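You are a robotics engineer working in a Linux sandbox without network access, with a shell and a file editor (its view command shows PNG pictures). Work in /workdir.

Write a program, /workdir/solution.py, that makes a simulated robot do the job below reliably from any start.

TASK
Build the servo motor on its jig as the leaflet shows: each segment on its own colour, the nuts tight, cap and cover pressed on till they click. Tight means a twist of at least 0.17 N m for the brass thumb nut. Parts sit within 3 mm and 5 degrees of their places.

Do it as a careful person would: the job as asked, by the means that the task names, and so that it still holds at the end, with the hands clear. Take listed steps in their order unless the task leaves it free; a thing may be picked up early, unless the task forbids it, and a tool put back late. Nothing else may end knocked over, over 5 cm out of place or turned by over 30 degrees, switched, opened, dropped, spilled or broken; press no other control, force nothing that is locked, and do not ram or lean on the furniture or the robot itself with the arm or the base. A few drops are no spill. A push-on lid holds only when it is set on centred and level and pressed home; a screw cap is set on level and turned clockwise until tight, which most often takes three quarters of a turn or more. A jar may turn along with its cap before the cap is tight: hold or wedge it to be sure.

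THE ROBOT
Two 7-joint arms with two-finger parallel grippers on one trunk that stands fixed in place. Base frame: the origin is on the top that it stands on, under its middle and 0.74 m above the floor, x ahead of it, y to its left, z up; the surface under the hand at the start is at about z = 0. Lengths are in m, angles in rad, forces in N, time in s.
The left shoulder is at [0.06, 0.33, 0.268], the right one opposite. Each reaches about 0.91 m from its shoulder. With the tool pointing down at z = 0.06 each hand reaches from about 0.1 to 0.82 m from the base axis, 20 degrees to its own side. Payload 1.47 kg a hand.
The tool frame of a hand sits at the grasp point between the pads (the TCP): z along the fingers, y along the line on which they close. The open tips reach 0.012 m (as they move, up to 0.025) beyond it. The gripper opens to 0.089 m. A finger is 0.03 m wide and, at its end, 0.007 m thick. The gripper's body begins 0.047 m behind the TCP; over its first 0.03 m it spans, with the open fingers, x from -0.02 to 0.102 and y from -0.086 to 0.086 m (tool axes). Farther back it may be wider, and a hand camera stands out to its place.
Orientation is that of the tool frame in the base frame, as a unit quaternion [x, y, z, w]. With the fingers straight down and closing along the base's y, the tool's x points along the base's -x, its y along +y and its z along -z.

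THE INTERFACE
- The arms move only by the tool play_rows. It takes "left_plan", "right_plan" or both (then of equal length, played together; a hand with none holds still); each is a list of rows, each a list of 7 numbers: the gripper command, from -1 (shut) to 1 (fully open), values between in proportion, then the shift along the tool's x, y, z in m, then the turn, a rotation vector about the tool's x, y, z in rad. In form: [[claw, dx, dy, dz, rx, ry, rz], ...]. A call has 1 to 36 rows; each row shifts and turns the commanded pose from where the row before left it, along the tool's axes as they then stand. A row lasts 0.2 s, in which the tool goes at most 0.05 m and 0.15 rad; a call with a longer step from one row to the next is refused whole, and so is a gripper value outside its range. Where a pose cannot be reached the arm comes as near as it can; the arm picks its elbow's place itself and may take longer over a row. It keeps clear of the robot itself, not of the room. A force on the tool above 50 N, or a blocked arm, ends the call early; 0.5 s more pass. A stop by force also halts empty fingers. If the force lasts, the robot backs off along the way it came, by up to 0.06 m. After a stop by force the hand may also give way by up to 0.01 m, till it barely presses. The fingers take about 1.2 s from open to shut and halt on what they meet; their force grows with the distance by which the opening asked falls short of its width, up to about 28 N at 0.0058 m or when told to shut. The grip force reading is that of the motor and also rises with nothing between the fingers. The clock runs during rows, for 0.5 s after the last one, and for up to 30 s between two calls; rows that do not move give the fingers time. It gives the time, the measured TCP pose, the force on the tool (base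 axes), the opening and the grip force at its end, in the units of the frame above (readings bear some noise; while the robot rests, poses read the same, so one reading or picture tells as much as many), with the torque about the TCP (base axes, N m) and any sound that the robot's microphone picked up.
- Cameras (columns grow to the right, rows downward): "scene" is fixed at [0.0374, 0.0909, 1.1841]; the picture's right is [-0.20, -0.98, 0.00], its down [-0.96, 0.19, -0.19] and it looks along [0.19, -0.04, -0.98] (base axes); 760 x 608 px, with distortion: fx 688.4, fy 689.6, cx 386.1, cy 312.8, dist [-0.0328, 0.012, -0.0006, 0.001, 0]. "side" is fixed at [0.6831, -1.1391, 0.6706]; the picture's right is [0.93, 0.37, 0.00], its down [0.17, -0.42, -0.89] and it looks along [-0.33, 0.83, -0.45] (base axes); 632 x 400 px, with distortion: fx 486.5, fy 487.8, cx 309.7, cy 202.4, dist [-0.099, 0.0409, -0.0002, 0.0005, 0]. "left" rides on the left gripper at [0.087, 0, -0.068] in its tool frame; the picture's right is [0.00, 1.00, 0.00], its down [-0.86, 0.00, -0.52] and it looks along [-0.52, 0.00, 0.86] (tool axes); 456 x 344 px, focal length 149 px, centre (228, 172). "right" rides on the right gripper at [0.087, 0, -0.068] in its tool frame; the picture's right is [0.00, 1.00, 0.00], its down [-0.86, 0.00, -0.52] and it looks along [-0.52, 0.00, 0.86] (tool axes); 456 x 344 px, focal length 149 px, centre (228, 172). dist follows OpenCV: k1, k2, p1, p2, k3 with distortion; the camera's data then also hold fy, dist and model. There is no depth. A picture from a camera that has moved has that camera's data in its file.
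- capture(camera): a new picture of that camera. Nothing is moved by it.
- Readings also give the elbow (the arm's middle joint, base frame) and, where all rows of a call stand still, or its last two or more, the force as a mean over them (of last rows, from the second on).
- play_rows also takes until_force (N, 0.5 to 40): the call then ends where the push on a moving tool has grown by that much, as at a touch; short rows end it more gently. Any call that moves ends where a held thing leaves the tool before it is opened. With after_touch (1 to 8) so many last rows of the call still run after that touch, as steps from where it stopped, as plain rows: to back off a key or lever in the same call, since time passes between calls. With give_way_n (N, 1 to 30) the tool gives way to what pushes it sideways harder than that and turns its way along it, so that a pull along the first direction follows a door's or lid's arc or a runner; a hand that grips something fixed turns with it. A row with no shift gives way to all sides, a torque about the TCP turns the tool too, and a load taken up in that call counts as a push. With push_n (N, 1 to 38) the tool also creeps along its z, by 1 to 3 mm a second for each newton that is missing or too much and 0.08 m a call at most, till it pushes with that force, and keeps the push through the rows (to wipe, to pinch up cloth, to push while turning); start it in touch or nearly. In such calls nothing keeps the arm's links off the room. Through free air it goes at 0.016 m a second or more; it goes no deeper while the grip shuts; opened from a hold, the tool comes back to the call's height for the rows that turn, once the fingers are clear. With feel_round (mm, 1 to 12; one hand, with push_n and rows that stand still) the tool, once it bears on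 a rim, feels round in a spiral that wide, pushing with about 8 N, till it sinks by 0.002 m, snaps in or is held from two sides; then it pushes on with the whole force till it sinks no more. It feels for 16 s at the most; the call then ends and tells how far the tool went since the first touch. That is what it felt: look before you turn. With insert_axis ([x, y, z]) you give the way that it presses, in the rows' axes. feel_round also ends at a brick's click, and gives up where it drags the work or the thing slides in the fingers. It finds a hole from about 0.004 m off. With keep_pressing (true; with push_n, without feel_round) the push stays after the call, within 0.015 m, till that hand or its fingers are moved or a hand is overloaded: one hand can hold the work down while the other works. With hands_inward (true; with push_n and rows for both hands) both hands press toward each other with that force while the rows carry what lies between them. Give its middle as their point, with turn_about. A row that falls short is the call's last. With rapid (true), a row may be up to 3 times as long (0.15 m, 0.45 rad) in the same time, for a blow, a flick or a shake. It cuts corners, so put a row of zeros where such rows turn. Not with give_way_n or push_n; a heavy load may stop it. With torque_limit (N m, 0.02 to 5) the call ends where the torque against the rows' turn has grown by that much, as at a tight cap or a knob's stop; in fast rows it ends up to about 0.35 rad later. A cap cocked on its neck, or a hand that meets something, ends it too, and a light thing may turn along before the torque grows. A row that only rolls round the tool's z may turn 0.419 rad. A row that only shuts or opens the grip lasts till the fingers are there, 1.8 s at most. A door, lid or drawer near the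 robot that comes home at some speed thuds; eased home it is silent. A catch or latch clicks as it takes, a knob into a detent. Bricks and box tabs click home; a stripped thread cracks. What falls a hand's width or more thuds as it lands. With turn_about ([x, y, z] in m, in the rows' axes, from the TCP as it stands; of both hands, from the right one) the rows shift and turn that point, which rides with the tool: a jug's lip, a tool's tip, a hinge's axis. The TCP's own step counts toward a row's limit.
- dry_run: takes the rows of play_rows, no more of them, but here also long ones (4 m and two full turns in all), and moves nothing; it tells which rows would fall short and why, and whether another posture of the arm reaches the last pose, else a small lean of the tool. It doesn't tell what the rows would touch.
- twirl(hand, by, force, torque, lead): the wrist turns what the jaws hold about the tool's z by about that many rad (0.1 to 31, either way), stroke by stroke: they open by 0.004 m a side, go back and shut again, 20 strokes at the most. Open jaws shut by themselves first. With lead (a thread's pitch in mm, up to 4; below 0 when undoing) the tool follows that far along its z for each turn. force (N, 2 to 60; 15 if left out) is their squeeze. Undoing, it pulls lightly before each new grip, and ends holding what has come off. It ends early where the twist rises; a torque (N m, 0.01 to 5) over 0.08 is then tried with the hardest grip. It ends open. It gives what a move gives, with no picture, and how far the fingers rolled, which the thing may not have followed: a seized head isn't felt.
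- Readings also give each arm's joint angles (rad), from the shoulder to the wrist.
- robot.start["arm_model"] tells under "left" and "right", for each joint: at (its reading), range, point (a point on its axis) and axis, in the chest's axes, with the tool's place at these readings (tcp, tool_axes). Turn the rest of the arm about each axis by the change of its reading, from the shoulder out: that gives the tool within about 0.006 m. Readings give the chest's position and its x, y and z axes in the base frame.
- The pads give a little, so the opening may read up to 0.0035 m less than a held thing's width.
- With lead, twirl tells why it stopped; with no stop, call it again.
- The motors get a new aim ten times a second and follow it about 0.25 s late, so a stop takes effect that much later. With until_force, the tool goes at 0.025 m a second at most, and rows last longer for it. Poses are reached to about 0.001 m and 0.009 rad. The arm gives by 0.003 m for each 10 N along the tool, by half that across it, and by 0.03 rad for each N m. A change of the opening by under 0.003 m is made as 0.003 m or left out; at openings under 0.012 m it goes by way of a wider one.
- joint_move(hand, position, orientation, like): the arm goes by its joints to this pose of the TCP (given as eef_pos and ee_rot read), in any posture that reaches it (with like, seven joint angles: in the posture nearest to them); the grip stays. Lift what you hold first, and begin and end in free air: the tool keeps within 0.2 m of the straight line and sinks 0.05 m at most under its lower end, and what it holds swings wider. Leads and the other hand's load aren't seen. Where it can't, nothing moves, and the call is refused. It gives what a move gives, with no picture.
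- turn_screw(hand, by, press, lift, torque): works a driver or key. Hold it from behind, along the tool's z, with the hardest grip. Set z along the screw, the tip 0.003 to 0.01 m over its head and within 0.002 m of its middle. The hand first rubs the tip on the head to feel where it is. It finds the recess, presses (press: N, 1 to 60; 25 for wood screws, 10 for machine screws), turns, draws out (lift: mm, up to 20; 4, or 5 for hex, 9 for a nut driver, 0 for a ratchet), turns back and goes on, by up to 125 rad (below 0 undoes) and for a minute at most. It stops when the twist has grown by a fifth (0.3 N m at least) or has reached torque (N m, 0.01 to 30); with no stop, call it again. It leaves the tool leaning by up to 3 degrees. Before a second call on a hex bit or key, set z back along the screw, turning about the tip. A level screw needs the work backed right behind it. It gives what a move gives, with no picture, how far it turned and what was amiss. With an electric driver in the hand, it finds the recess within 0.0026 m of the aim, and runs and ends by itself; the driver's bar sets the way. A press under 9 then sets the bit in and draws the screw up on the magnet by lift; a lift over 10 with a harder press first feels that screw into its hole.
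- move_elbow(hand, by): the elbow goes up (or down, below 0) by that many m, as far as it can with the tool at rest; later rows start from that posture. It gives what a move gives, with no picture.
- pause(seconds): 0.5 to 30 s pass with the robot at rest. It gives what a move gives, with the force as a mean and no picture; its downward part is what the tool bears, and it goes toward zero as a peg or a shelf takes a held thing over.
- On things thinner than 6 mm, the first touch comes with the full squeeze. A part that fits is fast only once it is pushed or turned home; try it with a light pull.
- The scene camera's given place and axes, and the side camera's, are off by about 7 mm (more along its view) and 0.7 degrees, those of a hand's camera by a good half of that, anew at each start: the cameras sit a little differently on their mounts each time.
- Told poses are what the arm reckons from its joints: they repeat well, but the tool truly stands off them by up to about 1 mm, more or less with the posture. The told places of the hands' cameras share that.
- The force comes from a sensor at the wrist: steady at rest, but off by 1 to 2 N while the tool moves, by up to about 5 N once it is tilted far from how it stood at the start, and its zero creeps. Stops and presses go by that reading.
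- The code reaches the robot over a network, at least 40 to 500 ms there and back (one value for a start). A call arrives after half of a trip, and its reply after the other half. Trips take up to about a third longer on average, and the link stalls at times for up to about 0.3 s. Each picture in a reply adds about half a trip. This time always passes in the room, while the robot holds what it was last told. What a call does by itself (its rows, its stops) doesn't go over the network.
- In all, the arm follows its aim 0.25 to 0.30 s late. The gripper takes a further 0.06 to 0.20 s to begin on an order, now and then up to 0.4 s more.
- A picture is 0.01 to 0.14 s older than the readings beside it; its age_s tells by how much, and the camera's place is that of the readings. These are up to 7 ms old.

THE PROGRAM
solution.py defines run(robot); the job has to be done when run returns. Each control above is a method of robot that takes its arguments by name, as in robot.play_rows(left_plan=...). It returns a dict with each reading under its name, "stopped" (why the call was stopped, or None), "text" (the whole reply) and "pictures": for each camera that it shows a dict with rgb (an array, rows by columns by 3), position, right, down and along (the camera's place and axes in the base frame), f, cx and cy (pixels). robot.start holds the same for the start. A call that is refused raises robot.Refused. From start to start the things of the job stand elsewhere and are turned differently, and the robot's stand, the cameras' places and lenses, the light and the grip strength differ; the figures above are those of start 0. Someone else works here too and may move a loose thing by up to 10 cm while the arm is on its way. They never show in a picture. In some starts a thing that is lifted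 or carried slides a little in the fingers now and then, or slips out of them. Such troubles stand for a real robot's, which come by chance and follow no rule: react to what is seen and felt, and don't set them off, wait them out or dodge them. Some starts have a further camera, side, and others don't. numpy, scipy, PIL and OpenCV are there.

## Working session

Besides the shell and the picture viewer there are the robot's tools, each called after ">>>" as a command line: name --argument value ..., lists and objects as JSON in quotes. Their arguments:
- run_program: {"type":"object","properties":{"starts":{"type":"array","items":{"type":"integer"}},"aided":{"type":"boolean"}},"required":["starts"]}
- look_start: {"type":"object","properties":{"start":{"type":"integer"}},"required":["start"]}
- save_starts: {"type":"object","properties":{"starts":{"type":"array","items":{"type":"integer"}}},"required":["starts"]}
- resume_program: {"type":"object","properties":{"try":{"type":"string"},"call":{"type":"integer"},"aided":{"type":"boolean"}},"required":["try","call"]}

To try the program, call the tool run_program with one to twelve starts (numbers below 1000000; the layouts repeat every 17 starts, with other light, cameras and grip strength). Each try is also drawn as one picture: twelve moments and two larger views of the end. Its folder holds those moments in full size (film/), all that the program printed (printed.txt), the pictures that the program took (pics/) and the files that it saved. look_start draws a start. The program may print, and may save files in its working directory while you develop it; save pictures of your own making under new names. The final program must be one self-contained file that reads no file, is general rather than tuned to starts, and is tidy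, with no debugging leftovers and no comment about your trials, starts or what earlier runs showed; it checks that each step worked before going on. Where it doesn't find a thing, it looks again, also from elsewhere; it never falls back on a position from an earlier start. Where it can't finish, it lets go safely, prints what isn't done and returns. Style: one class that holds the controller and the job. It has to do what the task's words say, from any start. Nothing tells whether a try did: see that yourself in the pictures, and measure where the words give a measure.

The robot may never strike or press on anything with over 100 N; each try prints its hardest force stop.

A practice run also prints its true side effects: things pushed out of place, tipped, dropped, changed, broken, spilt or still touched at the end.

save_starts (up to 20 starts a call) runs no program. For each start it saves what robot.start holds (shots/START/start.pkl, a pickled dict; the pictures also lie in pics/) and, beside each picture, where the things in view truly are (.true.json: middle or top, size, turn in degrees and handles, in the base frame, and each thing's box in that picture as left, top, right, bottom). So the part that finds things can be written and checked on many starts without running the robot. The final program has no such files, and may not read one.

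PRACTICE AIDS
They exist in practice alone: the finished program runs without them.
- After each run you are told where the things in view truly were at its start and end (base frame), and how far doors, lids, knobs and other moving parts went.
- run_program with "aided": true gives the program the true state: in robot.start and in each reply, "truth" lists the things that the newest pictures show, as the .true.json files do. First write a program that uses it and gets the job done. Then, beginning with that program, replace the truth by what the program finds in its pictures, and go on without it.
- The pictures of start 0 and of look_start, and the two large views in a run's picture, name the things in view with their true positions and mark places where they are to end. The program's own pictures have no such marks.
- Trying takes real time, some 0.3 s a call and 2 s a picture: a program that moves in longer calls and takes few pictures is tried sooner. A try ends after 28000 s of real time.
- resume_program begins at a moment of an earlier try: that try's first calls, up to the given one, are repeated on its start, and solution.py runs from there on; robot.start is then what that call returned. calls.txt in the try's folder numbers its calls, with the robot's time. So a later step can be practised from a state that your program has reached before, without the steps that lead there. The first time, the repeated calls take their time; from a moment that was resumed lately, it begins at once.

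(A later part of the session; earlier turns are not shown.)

>>> run_program --starts '[2006,2007,2008,2009,2011,2012,2015,2016,2017,2018]' --aided true

```text
start 2006: the simulator could not run this start; take another

start 2007: the program ran to its end; ended at 2270 s after 730 calls; force stops 0; side effects: none; picture: runs/047_start2007/film.png
truly, at the start (base frame, m): motor bearing middle [0.415, 0.511, 0.005], turned 90.0 degrees; motor bearing middle [0.149, 0.433, 0.005], turned 52.0 degrees; yellow stator segment middle [0.256, 0.605, 0.026], turned -27.0 degrees; green stator segment middle [0.319, 0.46, 0.026], turned -93.0 degrees; red stator segment middle [0.386, 0.264, 0.026], turned -166.0 degrees; yellow stator segment middle [0.258, 0.251, 0.026], turned 132.0 degrees; green stator segment middle [0.341, 0.56, 0.026], turned 105.0 degrees; red stator segment middle [0.308, 0.315, 0.026], turned -146.0 degrees; orange bus ring middle [0.583, 0.515, 0.005], turned -129.0 degrees; blue stator housing middle [0.121, -0.12, 0.034], turned -114.0 degrees; servo rotor middle [0.274, -0.052, 0.07], turned -87.0 degrees; front shield middle [0.571, -0.186, 0.014], turned -148.0 degrees; brown lip seal middle [0.247, -0.371, 0.005], turned 78.0 degrees; black shaft spacer middle [0.241, 0.089, 0.005], turned 29.0 degrees; toothed pulley middle [0.365, -0.288, 0.011], turned -151.0 degrees; brass thumb nut middle [0.433, 0.058, 0.007], turned 83.0 degrees
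truly, at the end (base frame, m): motor bearing middle [0.34, 0.15, 0.033], turned 45.0 degrees; motor bearing middle [0.34, 0.15, 0.097], turned -26.0 degrees; yellow stator segment middle [0.34, 0.181, 0.054], turned 92.0 degrees; green stator segment middle [0.313, 0.165, 0.054], turned 149.0 degrees; red stator segment middle [0.367, 0.165, 0.054], turned 31.0 degrees; yellow stator segment middle [0.34, 0.119, 0.054], turned -90.0 degrees; green stator segment middle [0.367, 0.135, 0.054], turned -32.0 degrees; red stator segment middle [0.313, 0.134, 0.054], turned -150.0 degrees; orange bus ring middle [0.34, 0.151, 0.08], turned 157.0 degrees; blue stator housing middle [0.34, 0.15, 0.062], turned -112.0 degrees; servo rotor middle [0.34, 0.15, 0.099], turned -57.0 degrees; front shield middle [0.349, 0.15, 0.105], turned -89.0 degrees; brown lip seal middle [0.34, 0.15, 0.119], turned 154.0 degrees; black shaft spacer middle [0.34, 0.15, 0.131], turned -91.0 degrees; toothed pulley middle [0.34, 0.15, 0.147], turned -106.0 degrees; brass thumb nut middle [0.313, 0.103, 0.112], turned -41.0 degrees
pressed False 0.1 | the cover is not in its place | EXC                                                                                                                                                                                 ~~~~~~^~~~~~~~~~
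TypeError: can't multiply sequence by non-int of type 'numpy.bool'

built 18 calls 730 sim 2268.8 real 3642

start 2008: the simulator could not run this start; take another

start 2009: the program ran to its end; ended at 8663 s after 1880 calls; force stops 0; side effects: none; picture: runs/047_start2009/film.png
truly, at the start (base frame, m): motor bearing middle [0.431, 0.144, 0.005], turned 0.0 degrees; motor bearing middle [0.163, 0.236, 0.005], turned -167.0 degrees; yellow stator segment middle [0.325, -0.006, 0.026], turned 120.0 degrees; green stator segment middle [0.079, 0.139, 0.026], turned 47.0 degrees; red stator segment middle [0.626, 0.297, 0.026], turned -114.0 degrees; yellow stator segment middle [0.137, -0.096, 0.026], turned -169.0 degrees; green stator segment middle [0.287, 0.052, 0.026], turned -25.0 degrees; red stator segment middle [0.434, -0.004, 0.026], turned -159.0 degrees; orange bus ring middle [0.317, 0.163, 0.005], turned -6.0 degrees; blue stator housing middle [0.448, -0.464, 0.034], turned -68.0 degrees; servo rotor middle [0.3, -0.512, 0.07], turned 10.0 degrees; front shield middle [0.391, -0.624, 0.014], turned -24.0 degrees; brown lip seal middle [0.194, -0.125, 0.005], turned 18.0 degrees; black shaft spacer middle [0.323, -0.249, 0.005], turned 143.0 degrees; toothed pulley middle [0.24, -0.35, 0.011], turned 11.0 degrees; brass thumb nut middle [0.312, -0.294, 0.007], turned -2.0 degrees
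truly, at the end (base frame, m): motor bearing middle [0.34, -0.15, 0.033], turned 44.0 degrees; yellow stator segment middle [0.34, -0.119, 0.054], turned 89.0 degrees; green stator segment middle [0.367, -0.166, 0.054], turned -29.0 degrees; red stator segment middle [0.368, -0.134, 0.054], turned 31.0 degrees; green stator segment middle [0.312, -0.134, 0.054], turned 151.0 degrees; red stator segment middle [0.313, -0.166, 0.054], turned -150.0 degrees; orange bus ring middle [0.34, -0.15, 0.08], turned -34.0 degrees; blue stator housing middle [0.34, -0.15, 0.062], turned -6.0 degrees; servo rotor middle [0.34, -0.15, 0.099], turned 61.0 degrees; front shield middle [0.335, -0.142, 0.108], turned 30.0 degrees; brown lip seal middle [0.194, -0.125, 0.005], turned 18.0 degrees; black shaft spacer middle [0.323, -0.249, 0.005], turned 143.0 degrees; toothed pulley middle [0.24, -0.35, 0.011], turned 11.0 degrees; brass thumb nut middle [0.313, -0.103, 0.112], turned -148.0 degrees; brass thumb nut middle [0.394, -0.149, 0.116], turned 67.0 degrees; brass thumb nut middle [0.313, -0.196, 0.117], turned 169.0 degrees
| SLIP nut after 6s foot 24 d_jig 145 | -> [-0.6 -0.5  7. ] tilt 0 | the nut does not go into its place | [put down nut] | the nut does not go into its place | [put down nut] | the nut does not go into its place | [put down nut] | the nut does not go into its place | [put down nut] | the nut does not go into its place | [put down nut] | SLIP nut after 75s foot 24 d_jig 237 | -> [ -10.6 -188.9  113. ] tilt 0 | a nut does not come tight | a nut does not come tight | a nut does not come tight | a nut does not come tight | a nut does not come tight | a nut does not come tight | a nut does not come tight | a nut does not come tight | Not done: seal, spacer, pulley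, cover, cap, tightening the nuts
built 15 calls 1880 sim 8663.4 real 14343

start 2011: the program ran to its end; ended at 821 s after 431 calls; force stops 0; side effects: sm shield is still touched; picture: runs/047_start2011/film.png
truly, at the start (base frame, m): motor bearing middle [0.487, 0.329, 0.005], turned 20.0 degrees; motor bearing middle [0.228, 0.028, 0.005], turned -48.0 degrees; yellow stator segment middle [0.332, -0.252, 0.026], turned -64.0 degrees; green stator segment middle [0.161, -0.018, 0.026], turned -78.0 degrees; red stator segment middle [0.502, 0.123, 0.026], turned -104.0 degrees; yellow stator segment middle [0.23, 0.129, 0.026], turned 116.0 degrees; green stator segment middle [0.31, 0.288, 0.026], turned -77.0 degrees; red stator segment middle [0.351, -0.047, 0.026], turned -63.0 degrees; orange bus ring middle [0.544, 0.218, 0.005], turned 119.0 degrees; blue stator housing middle [0.424, -0.445, 0.034], turned 40.0 degrees; servo rotor middle [0.312, -0.403, 0.07], turned -32.0 degrees; front shield middle [0.46, -0.625, 0.014], turned 162.0 degrees; brown lip seal middle [0.103, -0.527, 0.005], turned -104.0 degrees; black shaft spacer middle [0.481, -0.326, 0.005], turned 116.0 degrees; toothed pulley middle [0.291, -0.521, 0.011], turned 92.0 degrees; brass thumb nut middle [0.432, -0.204, 0.007], turned 39.0 degrees
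truly, at the end (base frame, m): motor bearing middle [0.34, -0.15, 0.097], turned -81.0 degrees; yellow stator segment middle [0.34, -0.119, 0.054], turned 92.0 degrees; green stator segment middle [0.313, -0.135, 0.054], turned 150.0 degrees; red stator segment middle [0.367, -0.134, 0.054], turned 28.0 degrees; yellow stator segment middle [0.339, -0.181, 0.054], turned -88.0 degrees; green stator segment middle [0.367, -0.165, 0.054], turned -31.0 degrees; red stator segment middle [0.313, -0.166, 0.054], turned -151.0 degrees; orange bus ring middle [0.34, -0.15, 0.08], turned 74.0 degrees; blue stator housing middle [0.34, -0.15, 0.062], turned 98.0 degrees; servo rotor middle [0.34, -0.151, 0.099], turned 13.0 degrees; front shield middle [0.348, -0.15, 0.112], turned -89.0 degrees; brown lip seal middle [0.103, -0.527, 0.005], turned -104.0 degrees; black shaft spacer middle [0.481, -0.326, 0.005], turned 116.0 degrees; toothed pulley middle [0.291, -0.521, 0.011], turned 92.0 degrees; brass thumb nut middle [0.432, -0.204, 0.007], turned 39.0 degrees; brass thumb nut middle [0.213, -0.305, 0.007], turned 174.0 degrees
/workdir/job.py:711: RuntimeWarning: invalid value encountered in divide
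  aim = start + way * ((self.pose(hand)[0] - start) @ way) / (way @ way), aim[1]
[put down yellow segment] | EXC File "/workdir/job.py", line 741, in glide
    shares = eased(length) if pace > 10 * MM else np.linspace(0, 1, int(length) + 2)[1:]
                                                                    ~~~^^^^^^^^
ValueError: cannot convert float NaN to integer

built 11 calls 431 sim 821.2 real 1616

start 2012: the program ran to its end; ended at 2106 s after 780 calls; force stops 0; side effects: none; picture: runs/047_start2012/film.png
truly, at the start (base frame, m): motor bearing middle [0.175, 0.358, 0.005], turned 65.0 degrees; motor bearing middle [0.54, 0.484, 0.005], turned -171.0 degrees; yellow stator segment middle [0.34, 0.107, 0.026], turned 165.0 degrees; green stator segment middle [0.427, -0.118, 0.026], turned 59.0 degrees; red stator segment middle [0.229, 0.071, 0.026], turned -9.0 degrees; yellow stator segment middle [0.497, 0.397, 0.026], turned 88.0 degrees; green stator segment middle [0.306, 0.203, 0.026], turned 176.0 degrees; red stator segment middle [0.415, 0.168, 0.026], turned -73.0 degrees; orange bus ring middle [0.572, 0.276, 0.005], turned 96.0 degrees; blue stator housing middle [0.316, -0.242, 0.034], turned 76.0 degrees; servo rotor middle [0.166, -0.152, 0.07], turned -112.0 degrees; front shield middle [0.14, -0.477, 0.014], turned 134.0 degrees; brown lip seal middle [0.458, -0.286, 0.005], turned 68.0 degrees; black shaft spacer middle [0.226, -0.317, 0.005], turned 2.0 degrees; toothed pulley middle [0.396, -0.42, 0.011], turned 67.0 degrees; brass thumb nut middle [0.231, -0.031, 0.007], turned 134.0 degrees
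truly, at the end (base frame, m): motor bearing middle [0.34, -0.05, 0.097], turned 6.0 degrees; yellow stator segment middle [0.34, -0.019, 0.054], turned 91.0 degrees; green stator segment middle [0.367, -0.066, 0.054], turned -31.0 degrees; red stator segment middle [0.367, -0.034, 0.054], turned 31.0 degrees; yellow stator segment middle [0.34, -0.082, 0.054], turned -90.0 degrees; green stator segment middle [0.313, -0.035, 0.054], turned 150.0 degrees; red stator segment middle [0.313, -0.065, 0.054], turned -149.0 degrees; orange bus ring middle [0.34, -0.05, 0.08], turned 36.0 degrees; blue stator housing middle [0.34, -0.05, 0.062], turned 91.0 degrees; servo rotor middle [0.34, -0.05, 0.099], turned -125.0 degrees; front shield middle [0.349, -0.05, 0.105], turned -91.0 degrees; brown lip seal middle [0.34, -0.05, 0.119], turned 169.0 degrees; black shaft spacer middle [0.34, -0.05, 0.131], turned 48.0 degrees; toothed pulley middle [0.339, -0.05, 0.147], turned 126.0 degrees; brass thumb nut middle [0.313, -0.003, 0.112], turned 56.0 degrees; brass thumb nut middle [0.394, -0.05, 0.112], turned 64.0 degrees
[over bearing [ 2.1  0.4 -0.9] tilt 0] | the fingers did not close on the nut | SLIP nut after 12s foot 11 d_jig 148 | -> [-31.6 -20.7   7. ] tilt 0 | SLIP nut after 10s foot 15 d_jig 168 | -> [ 40.7 201.1 113. ] tilt 0 | [over pulley [-0.2 -0.9  3.3] tilt 0] | pressed True -0.3
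built 20 calls 780 sim 2105.6 real 3345

start 2015: the program ran to its end; ended at 2059 s after 814 calls; force stops 0; side effects: none; picture: runs/047_start2015/film.png
truly, at the start (base frame, m): motor bearing middle [0.242, -0.107, 0.005], turned -3.0 degrees; motor bearing middle [0.409, 0.101, 0.005], turned -56.0 degrees; yellow stator segment middle [0.581, 0.128, 0.026], turned -137.0 degrees; green stator segment middle [0.135, 0.037, 0.026], turned 17.0 degrees; red stator segment middle [0.119, 0.1, 0.026], turned 88.0 degrees; yellow stator segment middle [0.239, 0.052, 0.026], turned 109.0 degrees; green stator segment middle [0.392, -0.134, 0.026], turned 150.0 degrees; red stator segment middle [0.344, 0.103, 0.026], turned -65.0 degrees; orange bus ring middle [0.224, 0.234, 0.005], turned 3.0 degrees; blue stator housing middle [0.199, -0.448, 0.034], turned -110.0 degrees; servo rotor middle [0.355, -0.404, 0.07], turned -113.0 degrees; front shield middle [0.479, -0.612, 0.014], turned -171.0 degrees; brown lip seal middle [0.194, -0.272, 0.005], turned 31.0 degrees; black shaft spacer middle [0.42, -0.5, 0.005], turned -119.0 degrees; toothed pulley middle [0.334, -0.531, 0.011], turned -53.0 degrees; brass thumb nut middle [0.342, -0.469, 0.007], turned -132.0 degrees
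truly, at the end (base frame, m): motor bearing middle [0.34, -0.25, 0.097], turned -34.0 degrees; motor bearing middle [0.34, -0.25, 0.033], turned -130.0 degrees; yellow stator segment middle [0.34, -0.281, 0.054], turned -90.0 degrees; green stator segment middle [0.367, -0.266, 0.054], turned -30.0 degrees; red stator segment middle [0.367, -0.234, 0.054], turned 32.0 degrees; yellow stator segment middle [0.34, -0.219, 0.054], turned 91.0 degrees; green stator segment middle [0.313, -0.234, 0.054], turned 149.0 degrees; red stator segment middle [0.313, -0.266, 0.054], turned -148.0 degrees; orange bus ring middle [0.34, -0.25, 0.08], turned 92.0 degrees; blue stator housing middle [0.34, -0.25, 0.062], turned -148.0 degrees; servo rotor middle [0.34, -0.25, 0.099], turned -62.0 degrees; front shield middle [0.349, -0.25, 0.105], turned -90.0 degrees; black shaft spacer middle [0.34, -0.25, 0.131], turned -74.0 degrees; toothed pulley middle [0.34, -0.25, 0.147], turned -8.0 degrees; brass thumb nut middle [0.313, -0.203, 0.112], turned -173.0 degrees; brass thumb nut middle [0.394, -0.25, 0.112], turned -21.0 degrees
[over yellow segment [-2.8 -0.3 12. ] tilt 7] | the yellow segment does not go into its place | [put down yellow segment] | [put down green segment] | [put down red segment] | SLIP red segment after 6s foot 24 d_jig 415 | -> [ 4.7  3.4 26. ] tilt 0 | [put down red segment] | SLIP red segment after 5s foot 23 d_jig 415 | -> [ 0.3  0.3 26. ] tilt 0 | [put down red segment] | SLIP rotor after 9s foot 96 d_jig 98 | -> [ -8.8 -26.   70. ] tilt 0
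built 20 calls 814 sim 2058.8 real 3020

start 2016: the simulator could not run this start; take another

start 2017: the program ran to its end; ended at 1896 s after 711 calls; force stops 0; side effects: none; picture: runs/047_start2017/film.png
truly, at the start (base frame, m): motor bearing middle [0.28, 0.157, 0.005], turned 7.0 degrees; motor bearing middle [0.576, 0.392, 0.005], turned 139.0 degrees; yellow stator segment middle [0.452, -0.075, 0.026], turned -147.0 degrees; green stator segment middle [0.364, 0.114, 0.026], turned 107.0 degrees; red stator segment middle [0.595, 0.237, 0.026], turned -89.0 degrees; yellow stator segment middle [0.429, 0.235, 0.026], turned 67.0 degrees; green stator segment middle [0.444, 0.068, 0.026], turned -117.0 degrees; red stator segment middle [0.354, 0.258, 0.026], turned 124.0 degrees; orange bus ring middle [0.241, 0.349, 0.005], turned 91.0 degrees; blue stator housing middle [0.466, -0.335, 0.034], turned -77.0 degrees; servo rotor middle [0.388, -0.154, 0.07], turned 81.0 degrees; front shield middle [0.358, -0.533, 0.014], turned 126.0 degrees; brown lip seal middle [0.221, -0.044, 0.005], turned -16.0 degrees; black shaft spacer middle [0.328, -0.308, 0.005], turned -49.0 degrees; toothed pulley middle [0.289, -0.219, 0.011], turned -34.0 degrees; brass thumb nut middle [0.16, 0.016, 0.007], turned 172.0 degrees
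truly, at the end (base frame, m): motor bearing middle [0.34, -0.05, 0.097], turned -8.0 degrees; motor bearing middle [0.34, -0.05, 0.033], turned 125.0 degrees; yellow stator segment middle [0.339, -0.081, 0.054], turned -88.0 degrees; green stator segment middle [0.313, -0.034, 0.054], turned 150.0 degrees; red stator segment middle [0.367, -0.034, 0.054], turned 28.0 degrees; yellow stator segment middle [0.34, -0.019, 0.054], turned 90.0 degrees; green stator segment middle [0.368, -0.066, 0.054], turned -30.0 degrees; red stator segment middle [0.313, -0.066, 0.054], turned -151.0 degrees; orange bus ring middle [0.34, -0.05, 0.08], turned 91.0 degrees; blue stator housing middle [0.34, -0.05, 0.062], turned -48.0 degrees; servo rotor middle [0.34, -0.05, 0.099], turned 81.0 degrees; front shield middle [0.336, -0.057, 0.105], turned 149.0 degrees; brown lip seal middle [0.34, -0.05, 0.119], turned -149.0 degrees; black shaft spacer middle [0.34, -0.05, 0.131], turned -4.0 degrees; toothed pulley middle [0.34, -0.05, 0.147], turned -19.0 degrees; brass thumb nut middle [0.394, -0.05, 0.112], turned 98.0 degrees
[put down red segment] | [put down cover] | pressed True 0.3 | pressed True -0.3
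built 20 calls 711 sim 1896.3 real 2889

start 2018: the program ran to its end; ended at 2004 s after 751 calls; force stops 0; side effects: none; picture: runs/047_start2018/film.png
truly, at the start (base frame, m): motor bearing middle [0.345, 0.307, 0.005], turned 130.0 degrees; motor bearing middle [0.388, 0.076, 0.005], turned 179.0 degrees; yellow stator segment middle [0.309, 0.062, 0.026], turned -165.0 degrees; green stator segment middle [0.518, 0.11, 0.026], turned 69.0 degrees; red stator segment middle [0.26, 0.384, 0.026], turned -138.0 degrees; yellow stator segment middle [0.211, -0.091, 0.026], turned -58.0 degrees; green stator segment middle [0.411, -0.015, 0.026], turned -14.0 degrees; red stator segment middle [0.461, -0.012, 0.026], turned 98.0 degrees; orange bus ring middle [0.165, 0.035, 0.005], turned -131.0 degrees; blue stator housing middle [0.272, -0.414, 0.034], turned -169.0 degrees; servo rotor middle [0.381, -0.54, 0.07], turned -129.0 degrees; front shield middle [0.569, -0.512, 0.014], turned -87.0 degrees; brown lip seal middle [0.423, -0.612, 0.005], turned -66.0 degrees; black shaft spacer middle [0.125, -0.481, 0.005], turned -142.0 degrees; toothed pulley middle [0.463, -0.466, 0.011], turned -108.0 degrees; brass thumb nut middle [0.165, -0.255, 0.007], turned -144.0 degrees
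truly, at the end (base frame, m): motor bearing middle [0.34, -0.15, 0.033], turned 114.0 degrees; motor bearing middle [0.34, -0.15, 0.097], turned 166.0 degrees; yellow stator segment middle [0.34, -0.118, 0.054], turned 91.0 degrees; green stator segment middle [0.367, -0.166, 0.054], turned -30.0 degrees; red stator segment middle [0.367, -0.134, 0.054], turned 28.0 degrees; yellow stator segment middle [0.34, -0.181, 0.054], turned -88.0 degrees; green stator segment middle [0.313, -0.134, 0.054], turned 149.0 degrees; red stator segment middle [0.313, -0.166, 0.054], turned -151.0 degrees; orange bus ring middle [0.339, -0.149, 0.08], turned -117.0 degrees; blue stator housing middle [0.34, -0.15, 0.062], turned -140.0 degrees; servo rotor middle [0.34, -0.15, 0.099], turned -67.0 degrees; front shield middle [0.349, -0.15, 0.105], turned -90.0 degrees; brown lip seal middle [0.34, -0.15, 0.119], turned 9.0 degrees; black shaft spacer middle [0.34, -0.15, 0.131], turned -50.0 degrees; toothed pulley middle [0.34, -0.15, 0.147], turned -62.0 degrees; brass thumb nut middle [0.313, -0.103, 0.112], turned -91.0 degrees
[put down green segment] | SLIP green segment after 6s foot 24 d_jig 198 | -> [-7.1 11.4 26. ] tilt 0 | [over green segment [-1.8  0.7  4.8] tilt 0] | the green segment does not go into its place | [put down green segment] | pressed 0.6
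built 20 calls 751 sim 2004.1 real 3117
```

```bash
cd /workdir; free -g; ls runs | grep 047; for s in 2006 2008 2016; do ls runs/047_start$s 2>/dev/null | tail -3; tail -3 runs/047_start$s/log.txt 2>/dev/null | cut -c1-200; done; echo; grep -a -A60 'STEP cover' runs/047_start2007/log.txt | cut -c1-200 | head -70
```

```text
               total        used        free      shared  buff/cache   available
Mem:               3           0           3           0           0           3
Swap:              0           0           0
047_start2006
047_start2007
047_start2008
047_start2009
047_start2011
047_start2012
047_start2015
047_start2016
047_start2017
047_start2018
printed.txt
solution.py
state_0073.pkl
## grasp bearing inhand err [ 1.1 -0.5  0. ] tilt 0
83 t=153 play_ l [167.3 106.8  36.3] y=120 w=32.0 F=[0.4, 0.3, -0.1]   [193] 
84 t=159 play_ l [167.3 106.8  53.8] y=120 w=32.0 F=[0.7, 0.4, -0.3]   [247] 
pics
printed.txt
solution.py
73 t=105 joint l [ 318.2 -144.5  180.2] y=-116 w=88.7 F=[0.2, -0.2, 0.2]  [1.1, 0.3, 0.0, 1.8, 0.0, 1.0, 2.2] [128] 
74 t=106 play_ l [ 318.1 -144.3  180.3] y=-116 w=88.7 F=[0.2, -0.3, 0.1]   [128] 
75 capture left
pics
printed.txt
solution.py
69 capture left
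70 t=108 joint l [ 264.7 -184.5  180. ] y=-124 w=88.8 F=[-0.5, -0.1, 0.2]  [1.2, 0.3, 0.0, 1.8, -0.0, 1.1, 2.2] [180] 
71 capture left

## ==== STEP cover call 688
689 t=2166 play_ r [338.8 150.5 359.9] y=-120 w=40.8 F=[-1.0, 0.2, -0.7]   [3538] 
690 t=2169 joint r [ 574.9 -337.8  359. ] y=179 w=40.8 F=[-0.7, 0.5, -0.2]  [-0.2, 0.2, 0.2, 1.5, -0.1, 1.5, 0.0] [3540] 
691 t=2171 joint r [ 271.1 -749.4  360.2] y=117 w=40.8 F=[-0.7, 1.0, -0.2]  [-0.7, -0.0, -0.4, 1.7, -0.0, 1.5, 0.0] [3542] 
692 t=2173 joint l [346.6 566.2 359.6] y=-163 w=0.0 F=[0.6, 0.9, -2.0]  [-0.7, -0.4, 0.0, 2.0, 0.0, 1.5, -0.4] [3544] 
693 t=2178 play_ l [347.1 564.9  69.8] y=-163 w=0.0 F=[0.5, 1.1, -1.9]   [3547] 
694 capture left
## take cover left cost 1.3 gripcost 1.0 seat [272.8 150.4  -0.2]
695 t=2180 play_ l [347.  565.   69.7] y=-163 w=49.6 F=[0.4, 1.2, -1.8]   [3550] 
696 t=2182 joint l [432.8 594.   69.7] y=-161 w=49.6 F=[0.2, 1.2, -2.3]  [-0.6, 0.3, -0.0, 2.1, -0.1, 0.9, -0.2] [3551] 
697 t=2183 play_ l [432.9 594.2  60.9] y=-161 w=49.6 F=[0.3, 1.2, -2.4]   [3552] 
698 t=2186 play_ l [432.8 594.   28.5] y=-161 w=49.6 F=[0.2, 1.4, -2.1] {'until_force': 6}  [3554] 
699 t=2188 play_ l [432.9 594.1  28.9] y=-161 w=40.0 F=[0.4, 1.2, -1.9]   [3556] 
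700 capture left
701 t=2190 play_ l [432.7 594.1  35.6] y=-161 w=40.0 F=[0.3, 1.2, -2.2]   [3559] 
702 t=2192 play_ l [432.4 593.8  52.8] y=-161 w=40.0 F=[0.3, 1.4, -2.1]   [3560] 
703 t=2201 play_ l [191.8 191.2  40.1] y=110 w=40.0 F=[0.4, 1.5, -2.2]   [3572] 
704 t=2206 play_ l [268.1 150.8 144.6] y=0 w=40.0 F=[0.5, 1.0, -2.2]   [3577] 
705 t=2207 play_ l [267.9 150.7 144.7] y=0 w=40.0 F=[1.0, 1.0, -1.9]   [3578] 
706 t=2208 play_ l [267.9 150.7 144.6] y=0 w=40.0 F=[0.5, 1.0, -1.7]   [3579] 
707 t=2213 play_ l [268.1 151.   73. ] y=-0 w=40.0 F=[0.9, 1.2, -1.7] {'until_force': 6}  [3585] 
708 capture left
709 t=2216 play_ l [268.4 150.6  65.1] y=-0 w=40.0 F=[0.8, 1.2, -1.8] {'until_force': 4}  [3588] row 7: TOUCH
## caught cover 36.2
710 t=2225 play_ l [267.9 149.3  61.8] y=0 w=40.0 F=[1.5, 0.9, -0.8] {'push_n': 6, 'feel_round': 4}  [3599] row 3: it sank and bears again, or is held from two sides the left tool went since the first
711 t=2226 play_ l [267.9 149.3  61.8] y=0 w=40.0 F=[1.3, 1.2, -1.2] {'until_force': 4}  [3601] row 2: TOUCH
712 t=2228 play_ l [267.9 149.3  61.8] y=0 w=40.0 F=[1.3, 1.2, -1.0] {'until_force': 10}  [3603] row 5: TOUCH
713 t=2231 play_ l [267.9 149.3  61.8] y=0 w=40.0 F=[1.1, 1.5, -1.2] {'until_force': 20}  [3606] row 7: TOUCH
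714 t=2233 play_ l [267.9 149.3  61.7] y=0 w=46.0 F=[1.2, 1.2, -1.9]   [3608] 
715 t=2234 play_ l [267.7 149.8  68.5] y=0 w=46.0 F=[0.9, 1.3, -1.9]   [3609] 
716 t=2236 play_ l [267.8 149.3 149.5] y=0 w=46.0 F=[0.8, 1.3, -2.2]   [3611] 
717 t=2238 play_ l [267.9 149.2 149.9] y=0 w=0.0 F=[0.5, 1.2, -1.9]   [3612] 
718 t=2240 joint l [262. 151. 150.] y=-0 w=0.0 F=[0.6, 1.2, -1.8]  [0.7, -0.6, -0.0, 2.8, -0.0, 0.9, -2.4] [3613] 
719 t=2241 play_ l [262.  150.7 147.8] y=-0 w=0.0 F=[0.3, 1.4, -1.8]   [3614] 
720 t=2246 play_ l [261.7 150.6  77.7] y=-0 w=0.0 F=[0.6, 1.2, -2.0] {'until_force': 6}  [3618] 
721 t=2248 play_ l [262.2 150.4  72. ] y=-0 w=0.0 F=[0.0, 1.3, -1.3] {'until_force': 4}  [3620] row 5: TOUCH
## felt cover 0.1
722 t=2250 play_ l [262.3 150.3  72. ] y=-0 w=0.0 F=[0.6, 1.2, -1.6] {'until_force': 15}  [3622] row 7: TOUCH
723 t=2253 play_ l [262.2 150.3  72. ] y=-0 w=0.0 F=[0.6, 1.2, -1.9] {'until_force': 28}  [3625] row 11: TOUCH
724 t=2257 play_ l [262.3 150.6  72. ] y=-0 w=0.0 F=[-0.6, 3.1, 0.7] {'until_force': 40}  [3630] row 16: TOUCH
## pressed False 0.1
## the cover is not in its place
725 t=2259 play_ l [261.7 150.8  78.2] y=-0 w=0.0 F=[0.6, 1.4, -1.8]   [3631] 
726 t=2261 play_ l [262.1 150.6 152. ] y=-0 w=0.0 F=[0.5, 1.1, -1.9]   [3633] 
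## ==== STEP cover call 726
727 t=2264 play_ l [262.  150.5 176.8] y=-0 w=0.0 F=[0.4, 1.4, -2.0]   [3637] 
728 t=2267 joint l [271.  237.8 176.8] y=92 w=0.0 F=[0.1, 1.4, -2.1]  [0.4, -0.9, -0.0, 2.9, -0.0, 1.1, -1.1] [3639] 
729 t=2269 play_ l [270.7 237.5 102.9] y=91 w=0.0 F=[0.2, 1.2, -1.7]   [3641] 
730 capture left
Traceback (most recent call last):
  File "/workdir/tools/dev.py", line 109, in main
    try: body(b)
         ~~~~^^^
  File "/workdir/tools/dev.py", line 107, in <lambda>
    def main(robot,body=lambda b:b.run(),peek=True):
                                 ~~~~~^^
  File "/workdir/job.py", line 1489, in run
    self.build()
    ~~~~~~~~~~^^
  File "/workdir/job.py", line 1485, in build
    self.do(self.fit, job)
    ~~~~~~~^^^^^^^^^^^^^^^
  File "/workdir/job.py", line 1469, in do
    return action(*arguments)
  File "/workdir/tools/dev.py", line 99, in fit
    super().fit(j)
    ~~~~~~~~~~~^^^
  File "/workdir/job.py", line 1399, in fit
    seat = self.fetch(job)
  File "/workdir/job.py", line 1305, in fetch
```

```bash
cd /workdir && grep -a -A50 'STEP shield' runs/047_start2011/log.txt | cut -c1-200 | head -50; echo; grep -a -n '^##' runs/047_start2009/log.txt | grep -a -A60 'STEP shield' | cut -c1-170 | head -70
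```

```text
## ==== STEP shield call 401
402 t=761 joint r [ 404.3 -552.4  216. ] y=132 w=18.7 F=[0.5, 0.2, 0.2]  [-0.6, -0.2, -0.0, 2.3, -0.0, 1.1, 0.3] [1540] 
403 t=764 play_ r [ 403.5 -553.5   82.6] y=132 w=18.7 F=[0.3, -0.1, 0.3]   [1542] 
404 capture right
## inspect shield right shift [ 0.9 -0.4] err [ 0.3 -1.6] 119.4 0
## take shield right cost 0.1 gripcost 0.0 seat [ 340.9 -150.3  239.8]
405 t=766 play_ r [ 403.5 -553.4   82.5] y=132 w=48.8 F=[0.3, -0.2, 0.2]   [1544] 
406 t=768 joint r [ 462.3 -618.2   82.9] y=132 w=48.8 F=[0.2, 0.1, 0.2]  [-0.6, 0.3, -0.0, 2.1, 0.0, 0.7, 0.2] [1546] 
407 t=769 play_ r [ 462.5 -618.    73.3] y=132 w=48.8 F=[0.6, -0.2, 0.6]   [1547] 
408 t=772 play_ r [ 462.4 -618.2   40.7] y=132 w=48.8 F=[0.6, 0.0, 0.3] {'until_force': 6}  [1548] 
409 t=774 play_ r [ 462.7 -617.8   41.4] y=132 w=38.9 F=[0.5, -0.1, 0.2]   [1551] 
410 capture right
## grasp shield inhand err [-1.3 -0.7 -0.5] tilt 0
411 t=776 play_ r [ 462.7 -617.8   47.8] y=132 w=38.9 F=[0.3, 0.0, -1.4]   [1554] 
412 t=777 play_ r [ 462.7 -617.8   65.6] y=132 w=38.9 F=[0.3, -0.1, -1.6]   [1555] 
413 t=787 play_ r [ 336.2 -176.5  221. ] y=-120 w=38.9 F=[0.3, -0.1, -1.2]   [1568] 
414 t=788 play_ r [ 340.4 -151.4  220.3] y=-120 w=38.9 F=[0.6, -0.1, -1.6]   [1569] 
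415 t=789 play_ r [ 340.4 -151.8  220.3] y=-120 w=38.9 F=[0.5, -0.3, -1.4]   [1570] 
416 t=790 play_ r [ 340.8 -151.5  217.7] y=-120 w=38.9 F=[0.5, -0.4, -1.6]   [1572] 
417 t=791 play_ r [ 341.  -151.3  213.3] y=-120 w=38.9 F=[0.5, -0.1, -1.1] {'until_force': 6}  [1573] 
418 capture right
## over shield inhand err [-1.7 -0.2 -0.6] tilt 0
419 t=800 play_ r [ 340.5 -151.2  170.4] y=-120 w=38.9 F=[0.6, 0.0, -1.3] {'until_force': 2.5}  [1584] 
420 t=804 play_ r [ 340.6 -150.6  152.7] y=-120 w=38.9 F=[0.7, 0.4, -1.6] {'until_force': 2.5}  [1590] row 18: TOUCH
## caught shield 111.3
421 t=805 play_ r [ 340.2 -151.7  155. ] y=-120 w=38.9 F=[0.8, 0.0, -1.4]   [1593] 
422 t=806 play_ r [ 340.2 -151.6  155.5] y=-119 w=38.9 F=[0.6, 0.2, -1.5] {'until_force': 3}  [1594] 
423 t=808 play_ r [ 340.6 -151.1  153.4] y=-119 w=38.9 F=[0.5, 0.1, -1.4] {'until_force': 2.5}  [1597] row 4: TOUCH
## caught shield 112.0
424 t=809 play_ r [ 340.5 -150.9  156. ] y=-119 w=38.9 F=[0.1, 0.0, -1.6]   [1598] 
425 t=810 play_ r [ 340.6 -151.2  155.4] y=-121 w=38.9 F=[0.6, -0.3, -1.7] {'until_force': 3}  [1599] 
426 t=814 play_ r [ 340.2 -150.8  139.6] y=-121 w=38.9 F=[0.5, 0.3, -1.8] {'until_force': 2.5}  [1605] row 16: TOUCH
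## caught shield 98.2
427 t=815 play_ r [ 340.6 -150.9  141.4] y=-121 w=38.9 F=[-0.5, 1.1, -1.6]   [1607] 
428 t=816 play_ r [ 340.3 -151.   141.5] y=-120 w=38.9 F=[-0.5, 0.1, -1.3] {'until_force': 3}  [1608] 
429 t=819 play_ r [ 340.5 -150.9  135.4] y=-120 w=38.9 F=[0.7, 0.5, -1.4] {'until_force': 2.5}  [1612] row 8: TOUCH
## caught shield 94.0
430 t=820 play_ r [ 340.5 -150.7  138.2] y=-120 w=38.9 F=[0.4, 0.0, -1.7]   [1614] 
431 t=821 play_ r [ 340.5 -150.5  138.9] y=-120 w=38.9 F=[0.3, -0.2, -1.6] {'until_force': 3}  [1616] row 1: TOUCH
## caught shield 97.5
Traceback (most recent call last):
  File "/workdir/tools/dev.py", line 109, in main
    try: body(b)
         ~~~~^^^
  File "/workdir/tools/dev.py", line 107, in <lambda>
    def main(robot,body=lambda b:b.run(),peek=True):
                                 ~~~~~^^
  File "/workdir/job.py", line 1489, in run
    self.build()
    ~~~~~~~~~~^^

590:## ==== STEP shield call 503
597:## inspect shield right shift [ 0.3 -0.7] err [ 1.3 -0.2] 0.6 0
598:## take shield right cost 0.0 gripcost 0.0 seat [ 340.6 -150.   480.1]
605:## grasp shield inhand err [-1.7 -0.8 -0.5] tilt 0
613:## over shield inhand err [-1.8 -0.3 -0.1] tilt 0
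618:## done shield [-1.3 -0.5] dz 0 tilt 0
621:## ==== STEP nut call 528
626:## take nut right cost 0.0 gripcost 0.0 seat [ 394.6 -150.   560.1]
637:## SLIP nut after 14s foot 27 d_jig 239
639:## -> [-118.    77.8    7. ] tilt 0
640:## the nut slipped out of the fingers
641:## ==== STEP nut call 543
654:## stock 5 [('nut', '', [556.0, -454.0], 0, 0.83, ''), ('nut', '', [414.0, -405.0], 0, 0.79, ''), ('nut', '', [312.0, -293.0], 0, 0.77, '')] 1
658:## fallen nut call 558 upright [ 415.2 -404.2    0. ] foot 0  true None
659:## take nut right cost 0.1 gripcost 0.0 seat [ 394.6 -150.   540.1]
669:## SLIP nut after 9s foot 37 d_jig 185
671:## -> [-120.8   16.6    7. ] tilt 0
672:## the nut slipped out of the fingers
674:## ==== STEP nut call 569
687:## stock 5 [('nut', '', [403.0, -380.0], 0, 0.82, ''), ('nut', '', [556.0, -455.0], 0, 0.81, ''), ('nut', '', [312.0, -294.0], 0, 0.81, '')] 1
691:## fallen nut call 584 upright [ 403.3 -380.1    0. ] foot 0  true None
692:## take nut right cost 0.1 gripcost 0.0 seat [ 394.6 -150.   520.1]
707:## caught nut 116.0
723:## felt nut -1.1
727:## ==== STEP nut call 616
731:## inspect nut right shift [0.7 0.1] err [0.7 0.6]  0
732:## take nut right cost 0.2 gripcost 0.0 seat [ 313.6 -103.3  640.1]
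739:## grasp nut inhand err [-0.8 -0.3  0. ] tilt 0
743:## SLIP nut after 6s foot 25 d_jig 146
745:## -> [-0.7  0.7  7. ] tilt 0
746:## the nut slipped out of the fingers
747:## ==== STEP nut call 629
760:## stock 5 [('nut', '', [556.0, -455.0], 0, 0.81, ''), ('nut', '', [312.0, -293.0], 0, 0.77, '')] 1
764:## fallen nut call 644 upright [ 311.8 -292.9    0. ] foot 0  true (array([ 312., -293.,    7.]), 0, -2.0)
765:## take nut right cost 0.2 gripcost 0.0 seat [ 313.6 -103.3  660.1]
774:## SLIP nut after 6s foot 24 d_jig 145
776:## -> [-0.6 -0.5  7. ] tilt 0
777:## the nut slipped out of the fingers
778:## ==== STEP nut call 653
791:## stock 5 [('nut', '', [556.0, -455.0], 0, 0.81, ''), ('nut', '', [312.0, -293.0], 0, 0.79, '')] 2
795:## fallen nut call 668 upright [ 311.4 -292.6    0. ] foot 0  true (array([ 311., -293.,    7.]), 0, -9.0)
796:## take nut right cost 0.2 gripcost 0.0 seat [ 313.6 -103.3  500.1]
809:## over nut inhand err [-0.2 -0.   0.2] tilt 1
811:## caught nut 115.2
823:## felt nut -0.1
825:## done nut [-0.6  0.3] dz -1 tilt 0
828:## ==== STEP nut call 695
833:## take nut right cost 1.0 gripcost 1.0 seat [ 313.7 -196.8  580.1]
847:## caught nut 127.3
848:## the nut does not go into its place
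858:## ==== STEP nut call 721
863:## take nut right cost 0.0 gripcost 0.0 seat [ 313.7 -196.8  580.1]
878:## caught nut 116.8
881:## caught nut 116.5
884:## caught nut 116.3
885:## the nut does not go into its place
896:## ==== STEP nut call 753
900:## take nut right cost 0.1 gripcost 0.0 seat [ 313.7 -196.8  600.1]
915:## caught nut 117.1
918:## caught nut 116.2
921:## caught nut 115.7
```

```bash
cd /workdir && sed -n '692,726p;796,848p' runs/047_start2009/log.txt | cut -c1-220 | sed 's/  */ /g'
```

```text
## take nut right cost 0.1 gripcost 0.0 seat [ 394.6 -150. 520.1]
585 t=1125 play_ r [ 318.5 -357.1 69.2] y=165 w=34.0 F=[0.0, -1.6, -0.3] [1871] 
586 t=1126 joint r [ 403.3 -380.2 69.5] y=165 w=34.0 F=[-0.6, -1.2, 0.0] [-0.1, -0.1, -0.0, 2.7, 0.0, 0.6, 0.1] [1872] 
587 t=1127 play_ r [ 402.9 -380.2 61.7] y=165 w=34.0 F=[-0.4, -1.5, -0.3] [1873] 
588 t=1130 play_ r [ 403.4 -380.3 30.3] y=165 w=34.0 F=[-0.1, -1.6, 0.0] {'until_force': 6} [1875] 
589 t=1131 play_ r [ 403.4 -380.3 30.4] y=165 w=23.9 F=[-0.2, -1.3, 0.1] [1876] 
590 t=1133 play_ r [ 403.3 -380.2 37. ] y=165 w=23.9 F=[-0.2, -1.7, -0.5] [1877] 
591 t=1134 play_ r [ 403.3 -380.1 53.9] y=165 w=23.9 F=[-0.4, -1.4, -1.2] [1879] 
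592 t=1143 play_ r [ 408.9 -161.4 158. ] y=145 w=23.9 F=[-0.7, -1.5, -0.6] [1887] 
593 t=1144 play_ r [ 395.3 -150. 158.4] y=160 w=23.9 F=[-0.6, -1.7, -0.6] [1888] 
594 t=1145 play_ r [ 395.5 -150.2 158.4] y=160 w=23.9 F=[-0.5, -1.5, -0.4] [1889] 
595 t=1146 play_ r [ 395.5 -150.2 158.4] y=160 w=23.9 F=[-0.4, -1.4, -0.4] [1890] 
596 t=1147 play_ r [ 394.9 -149.8 151.2] y=160 w=23.9 F=[-0.3, -1.4, -0.4] {'until_force': 6} [1892] 
597 capture right
598 t=1150 play_ r [ 395.5 -149.9 146.4] y=160 w=23.9 F=[-0.4, -1.8, -0.2] {'until_force': 4} [1894] row 6: TOUCH
## caught nut 116.0
599 t=1156 play_ r [ 395. -151.6 135.5] y=160 w=23.9 F=[-0.6, -0.7, 0.5] {'push_n': 6, 'feel_round': 4} [1907] row 3: it sank and bears again, or is held from two sides the right tool went since the first touch: [-0.0
600 t=1157 play_ r [ 395. -151.7 135.5] y=160 w=30.4 F=[-0.8, -1.3, -0.1] [1909] 
601 t=1159 play_ r [ 394.7 -151.5 142.1] y=160 w=30.4 F=[-0.5, -1.5, -0.2] [1910] 
602 t=1160 play_ r [ 395. -151.4 167.8] y=160 w=30.4 F=[-0.4, -1.4, -0.2] [1911] 
603 t=1162 play_ r [ 395.1 -151.4 167.6] y=160 w=34.4 F=[-0.5, -1.2, 0.0] [1912] 
604 t=1163 joint r [ 394.8 -150. 167.4] y=160 w=34.4 F=[-0.3, -1.6, -0.4] [0.5, -0.2, 0.0, 2.5, 0.0, 0.9, 0.8] [1913] 
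605 t=1164 play_ r [ 394.5 -150. 166.3] y=160 w=34.4 F=[-0.5, -1.6, -0.1] [1914] 
606 t=1166 play_ r [ 394.6 -150.2 141.7] y=160 w=34.4 F=[-0.5, -1.4, 0.2] {'until_force': 6} [1915] 
607 t=1169 twirl r [ 394.9 -150.1 144.3] y=160 w=0.0 F=[-0.2, -1.4, -0.1] {'by': 31, 'torque': 0.07} [1920] the grip shut on nothing fingers rolled: 0.0 strokes: 0
608 t=1170 play_ r [ 395.2 -150. 151.6] y=160 w=0.0 F=[-0.1, -1.4, -0.1] [1921] 
609 t=1172 play_ r [ 395. -150.2 168.4] y=160 w=0.0 F=[-0.1, -1.3, 0.2] [1922] 
610 t=1173 play_ r [ 394.9 -150.3 168.2] y=160 w=0.0 F=[-0.2, -1.7, 0.1] [1923] 
611 t=1174 joint r [ 394.9 -150.3 168.3] y=160 w=0.0 F=[0.0, -1.6, 0.1] [0.5, -0.2, 0.0, 2.5, 0.0, 0.9, 0.8] [1924] 
612 t=1176 play_ r [ 395.4 -149.9 149.6] y=160 w=0.0 F=[-0.5, -1.6, 0.0] {'until_force': 6} [1926] 
613 t=1178 play_ r [ 395.2 -150.2 143.7] y=160 w=0.0 F=[-0.5, -1.3, 0.4] {'until_force': 4} [1929] row 5: TOUCH
## felt nut -1.1
614 capture right
615 t=1180 play_ r [ 394.8 -150.3 150.7] y=160 w=0.0 F=[-0.5, -1.6, -0.4] [1933] 
616 t=1181 play_ r [ 394.6 -150.1 167.4] y=160 w=0.0 F=[-0.3, -1.4, -0.2] [1934] 
## take nut right cost 0.2 gripcost 0.0 seat [ 313.6 -103.3 500.1]
669 t=1273 play_ r [ 313.3 -379.5 69. ] y=-89 w=34.0 F=[0.0, -1.4, -0.2] [2018] 
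670 t=1275 joint r [ 311.4 -292.9 68.7] y=-135 w=34.0 F=[0.2, -1.2, 0.0] [0.1, -0.4, 0.0, 3.0, 0.0, 0.6, -0.6] [2020] 
671 t=1276 play_ r [ 311.8 -292.6 62.2] y=-135 w=34.0 F=[-0.4, -1.2, -0.3] [2021] 
672 t=1279 play_ r [ 311.4 -292.4 30.4] y=-135 w=34.0 F=[-0.3, -1.5, 0.0] {'until_force': 6} [2022] 
673 t=1280 play_ r [ 311.2 -292.4 30.2] y=-135 w=23.5 F=[-0.3, -1.5, 0.1] [2024] 
674 t=1282 play_ r [ 311. -292.7 37. ] y=-135 w=23.5 F=[-0.4, -1.5, -0.5] [2026] 
675 t=1283 play_ r [ 311.2 -292.8 54.3] y=-135 w=23.5 F=[-0.2, -1.5, -0.7] [2028] 
676 t=1289 play_ r [ 314.1 -103.6 157.8] y=140 w=23.5 F=[-0.4, -1.1, -0.2] [2036] 
677 t=1290 play_ r [ 314.1 -103.5 157.6] y=140 w=23.5 F=[-0.1, -1.3, 0.0] [2037] 
678 t=1292 play_ r [ 314.1 -103.5 157.6] y=140 w=23.5 F=[0.0, -1.2, -0.3] [2039] 
679 t=1293 play_ r [ 314.2 -103.2 151.4] y=140 w=23.5 F=[-0.4, -1.6, -0.6] {'until_force': 6} [2041] 
680 capture right
## over nut inhand err [-0.2 -0. 0.2] tilt 1
681 t=1295 play_ r [ 314.1 -103.2 145.4] y=140 w=23.5 F=[-0.4, -1.5, -0.6] {'until_force': 4} [2044] row 5: TOUCH
## caught nut 115.2
682 t=1302 play_ r [ 313. -103.3 141.2] y=140 w=23.5 F=[0.1, -1.2, 0.3] {'push_n': 6, 'feel_round': 4} [2052] row 3: it sank and bears again, or is held from two sides the right tool went since the first touch: [-0.00
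683 t=1304 play_ r [ 313. -103.3 141.2] y=140 w=23.5 F=[0.2, -1.4, 0.3] {'until_force': 4} [2054] row 2: TOUCH
684 t=1305 play_ r [ 313. -103.4 141.2] y=140 w=29.6 F=[-0.2, -1.6, -0.3] [2055] 
685 t=1371 twirl r [ 313.3 -102.9 137.6] y=19 w=35.7 F=[-0.2, -1.6, -0.2] {'by': 31, 'torque': 0.07} [2116] fingers rolled: 17.802 strokes: 7
686 t=1431 twirl r [ 313.3 -102.8 136.5] y=163 w=35.7 F=[-0.1, -1.3, -0.1] {'by': 13.198, 'torque': 0.07} [2178] fingers rolled: 13.195 strokes: 6
687 t=1432 play_ r [ 313.2 -103.4 143.2] y=163 w=35.7 F=[-0.5, -1.4, -0.4] [2179] 
688 t=1434 play_ r [ 313.2 -103.2 168.4] y=163 w=35.7 F=[-0.2, -1.4, -0.4] [2180] 
689 t=1435 play_ r [ 313.2 -103.2 168.2] y=163 w=0.0 F=[-0.5, -1.4, -0.2] [2181] 
690 t=1437 joint r [ 314.1 -103.1 168.5] y=140 w=0.0 F=[-0.6, -1.2, -0.3] [0.7, -0.4, -0.0, 2.6, -0.0, 0.9, 1.4] [2183] 
691 t=1439 play_ r [ 314.1 -103.1 150.1] y=140 w=0.0 F=[-0.2, -1.4, -0.2] {'until_force': 6} [2184] 
692 t=1441 play_ r [ 313.9 -103.6 144.7] y=140 w=0.0 F=[-0.5, -2.0, 0.4] {'until_force': 4} [2186] row 5: TOUCH
## felt nut -0.1
693 capture right
## done nut [-0.6 0.3] dz -1 tilt 0
694 t=1442 play_ r [ 313.9 -103.7 151.9] y=140 w=0.0 F=[-0.4, -1.4, -0.4] [2189] 
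695 t=1444 play_ r [ 313.6 -103.6 168.6] y=140 w=0.0 F=[-0.4, -1.4, -0.8] [2190] 
## ==== STEP nut call 695
696 t=1446 play_ r [ 313.8 -104. 243.6] y=140 w=0.0 F=[-0.6, -1.4, -0.3] [2192] 
697 t=1450 joint r [ 472.8 -478.2 243.5] y=-164 w=0.0 F=[-0.4, -1.5, -0.4] [-0.3, -0.1, -0.0, 2.1, 0.0, 1.1, -0.6] [2194] 
698 t=1452 play_ r [ 472.5 -478.6 68.5] y=-164 w=0.0 F=[-0.1, -1.5, -0.2] [2196] 
699 capture right
## take nut right cost 1.0 gripcost 1.0 seat [ 313.7 -196.8 580.1]
700 t=1454 play_ r [ 472.4 -478.6 68.7] y=-164 w=34.0 F=[-0.3, -1.3, -0.1] [2199] 
701 t=1456 joint r [ 559.4 -455.4 68.9] y=150 w=34.0 F=[-0.3, -1.5, 0.0] [-0.3, 0.5, 0.0, 1.8, 0.0, 1.0, 0.2] [2200] 
702 t=1458 play_ r [ 558.7 -455. 62.1] y=150 w=34.0 F=[-0.3, -1.2, 0.1] [2201] 
703 t=1460 play_ r [ 559.1 -455.3 29.6] y=150 w=34.0 F=[-0.5, -1.3, -0.1] {'until_force': 6} [2202] 
704 t=1462 play_ r [ 559.1 -455.3 29.6] y=150 w=23.9 F=[-0.2, -1.3, 0.3] [2204] 
705 capture right
706 t=1464 play_ r [ 559.2 -455.2 37.4] y=150 w=23.9 F=[-0.1, -1.7, -0.5] [2206] 
707 t=1465 play_ r [ 559. -455.2 53.8] y=150 w=23.9 F=[-0.5, -1.2, -0.7] [2208] 
708 t=1473 play_ r [ 317.5 -192.9 157.4] y=-140 w=22.9 F=[-0.5, -1.1, -0.2] [2217] 
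709 t=1474 play_ r [ 317.3 -193.3 157.4] y=-140 w=22.9 F=[-0.3, -1.2, -0.3] [2218] 
710 t=1476 play_ r [ 317.4 -193.3 157.4] y=-140 w=22.9 F=[-0.1, -1.1, -0.4] [2219] 
711 t=1477 play_ r [ 318. -193. 156.9] y=-140 w=22.5 F=[-0.4, -1.2, -0.4] {'until_force': 6} [2221] row 2: TOUCH
712 capture right
## caught nut 127.3
## the nut does not go into its place
```

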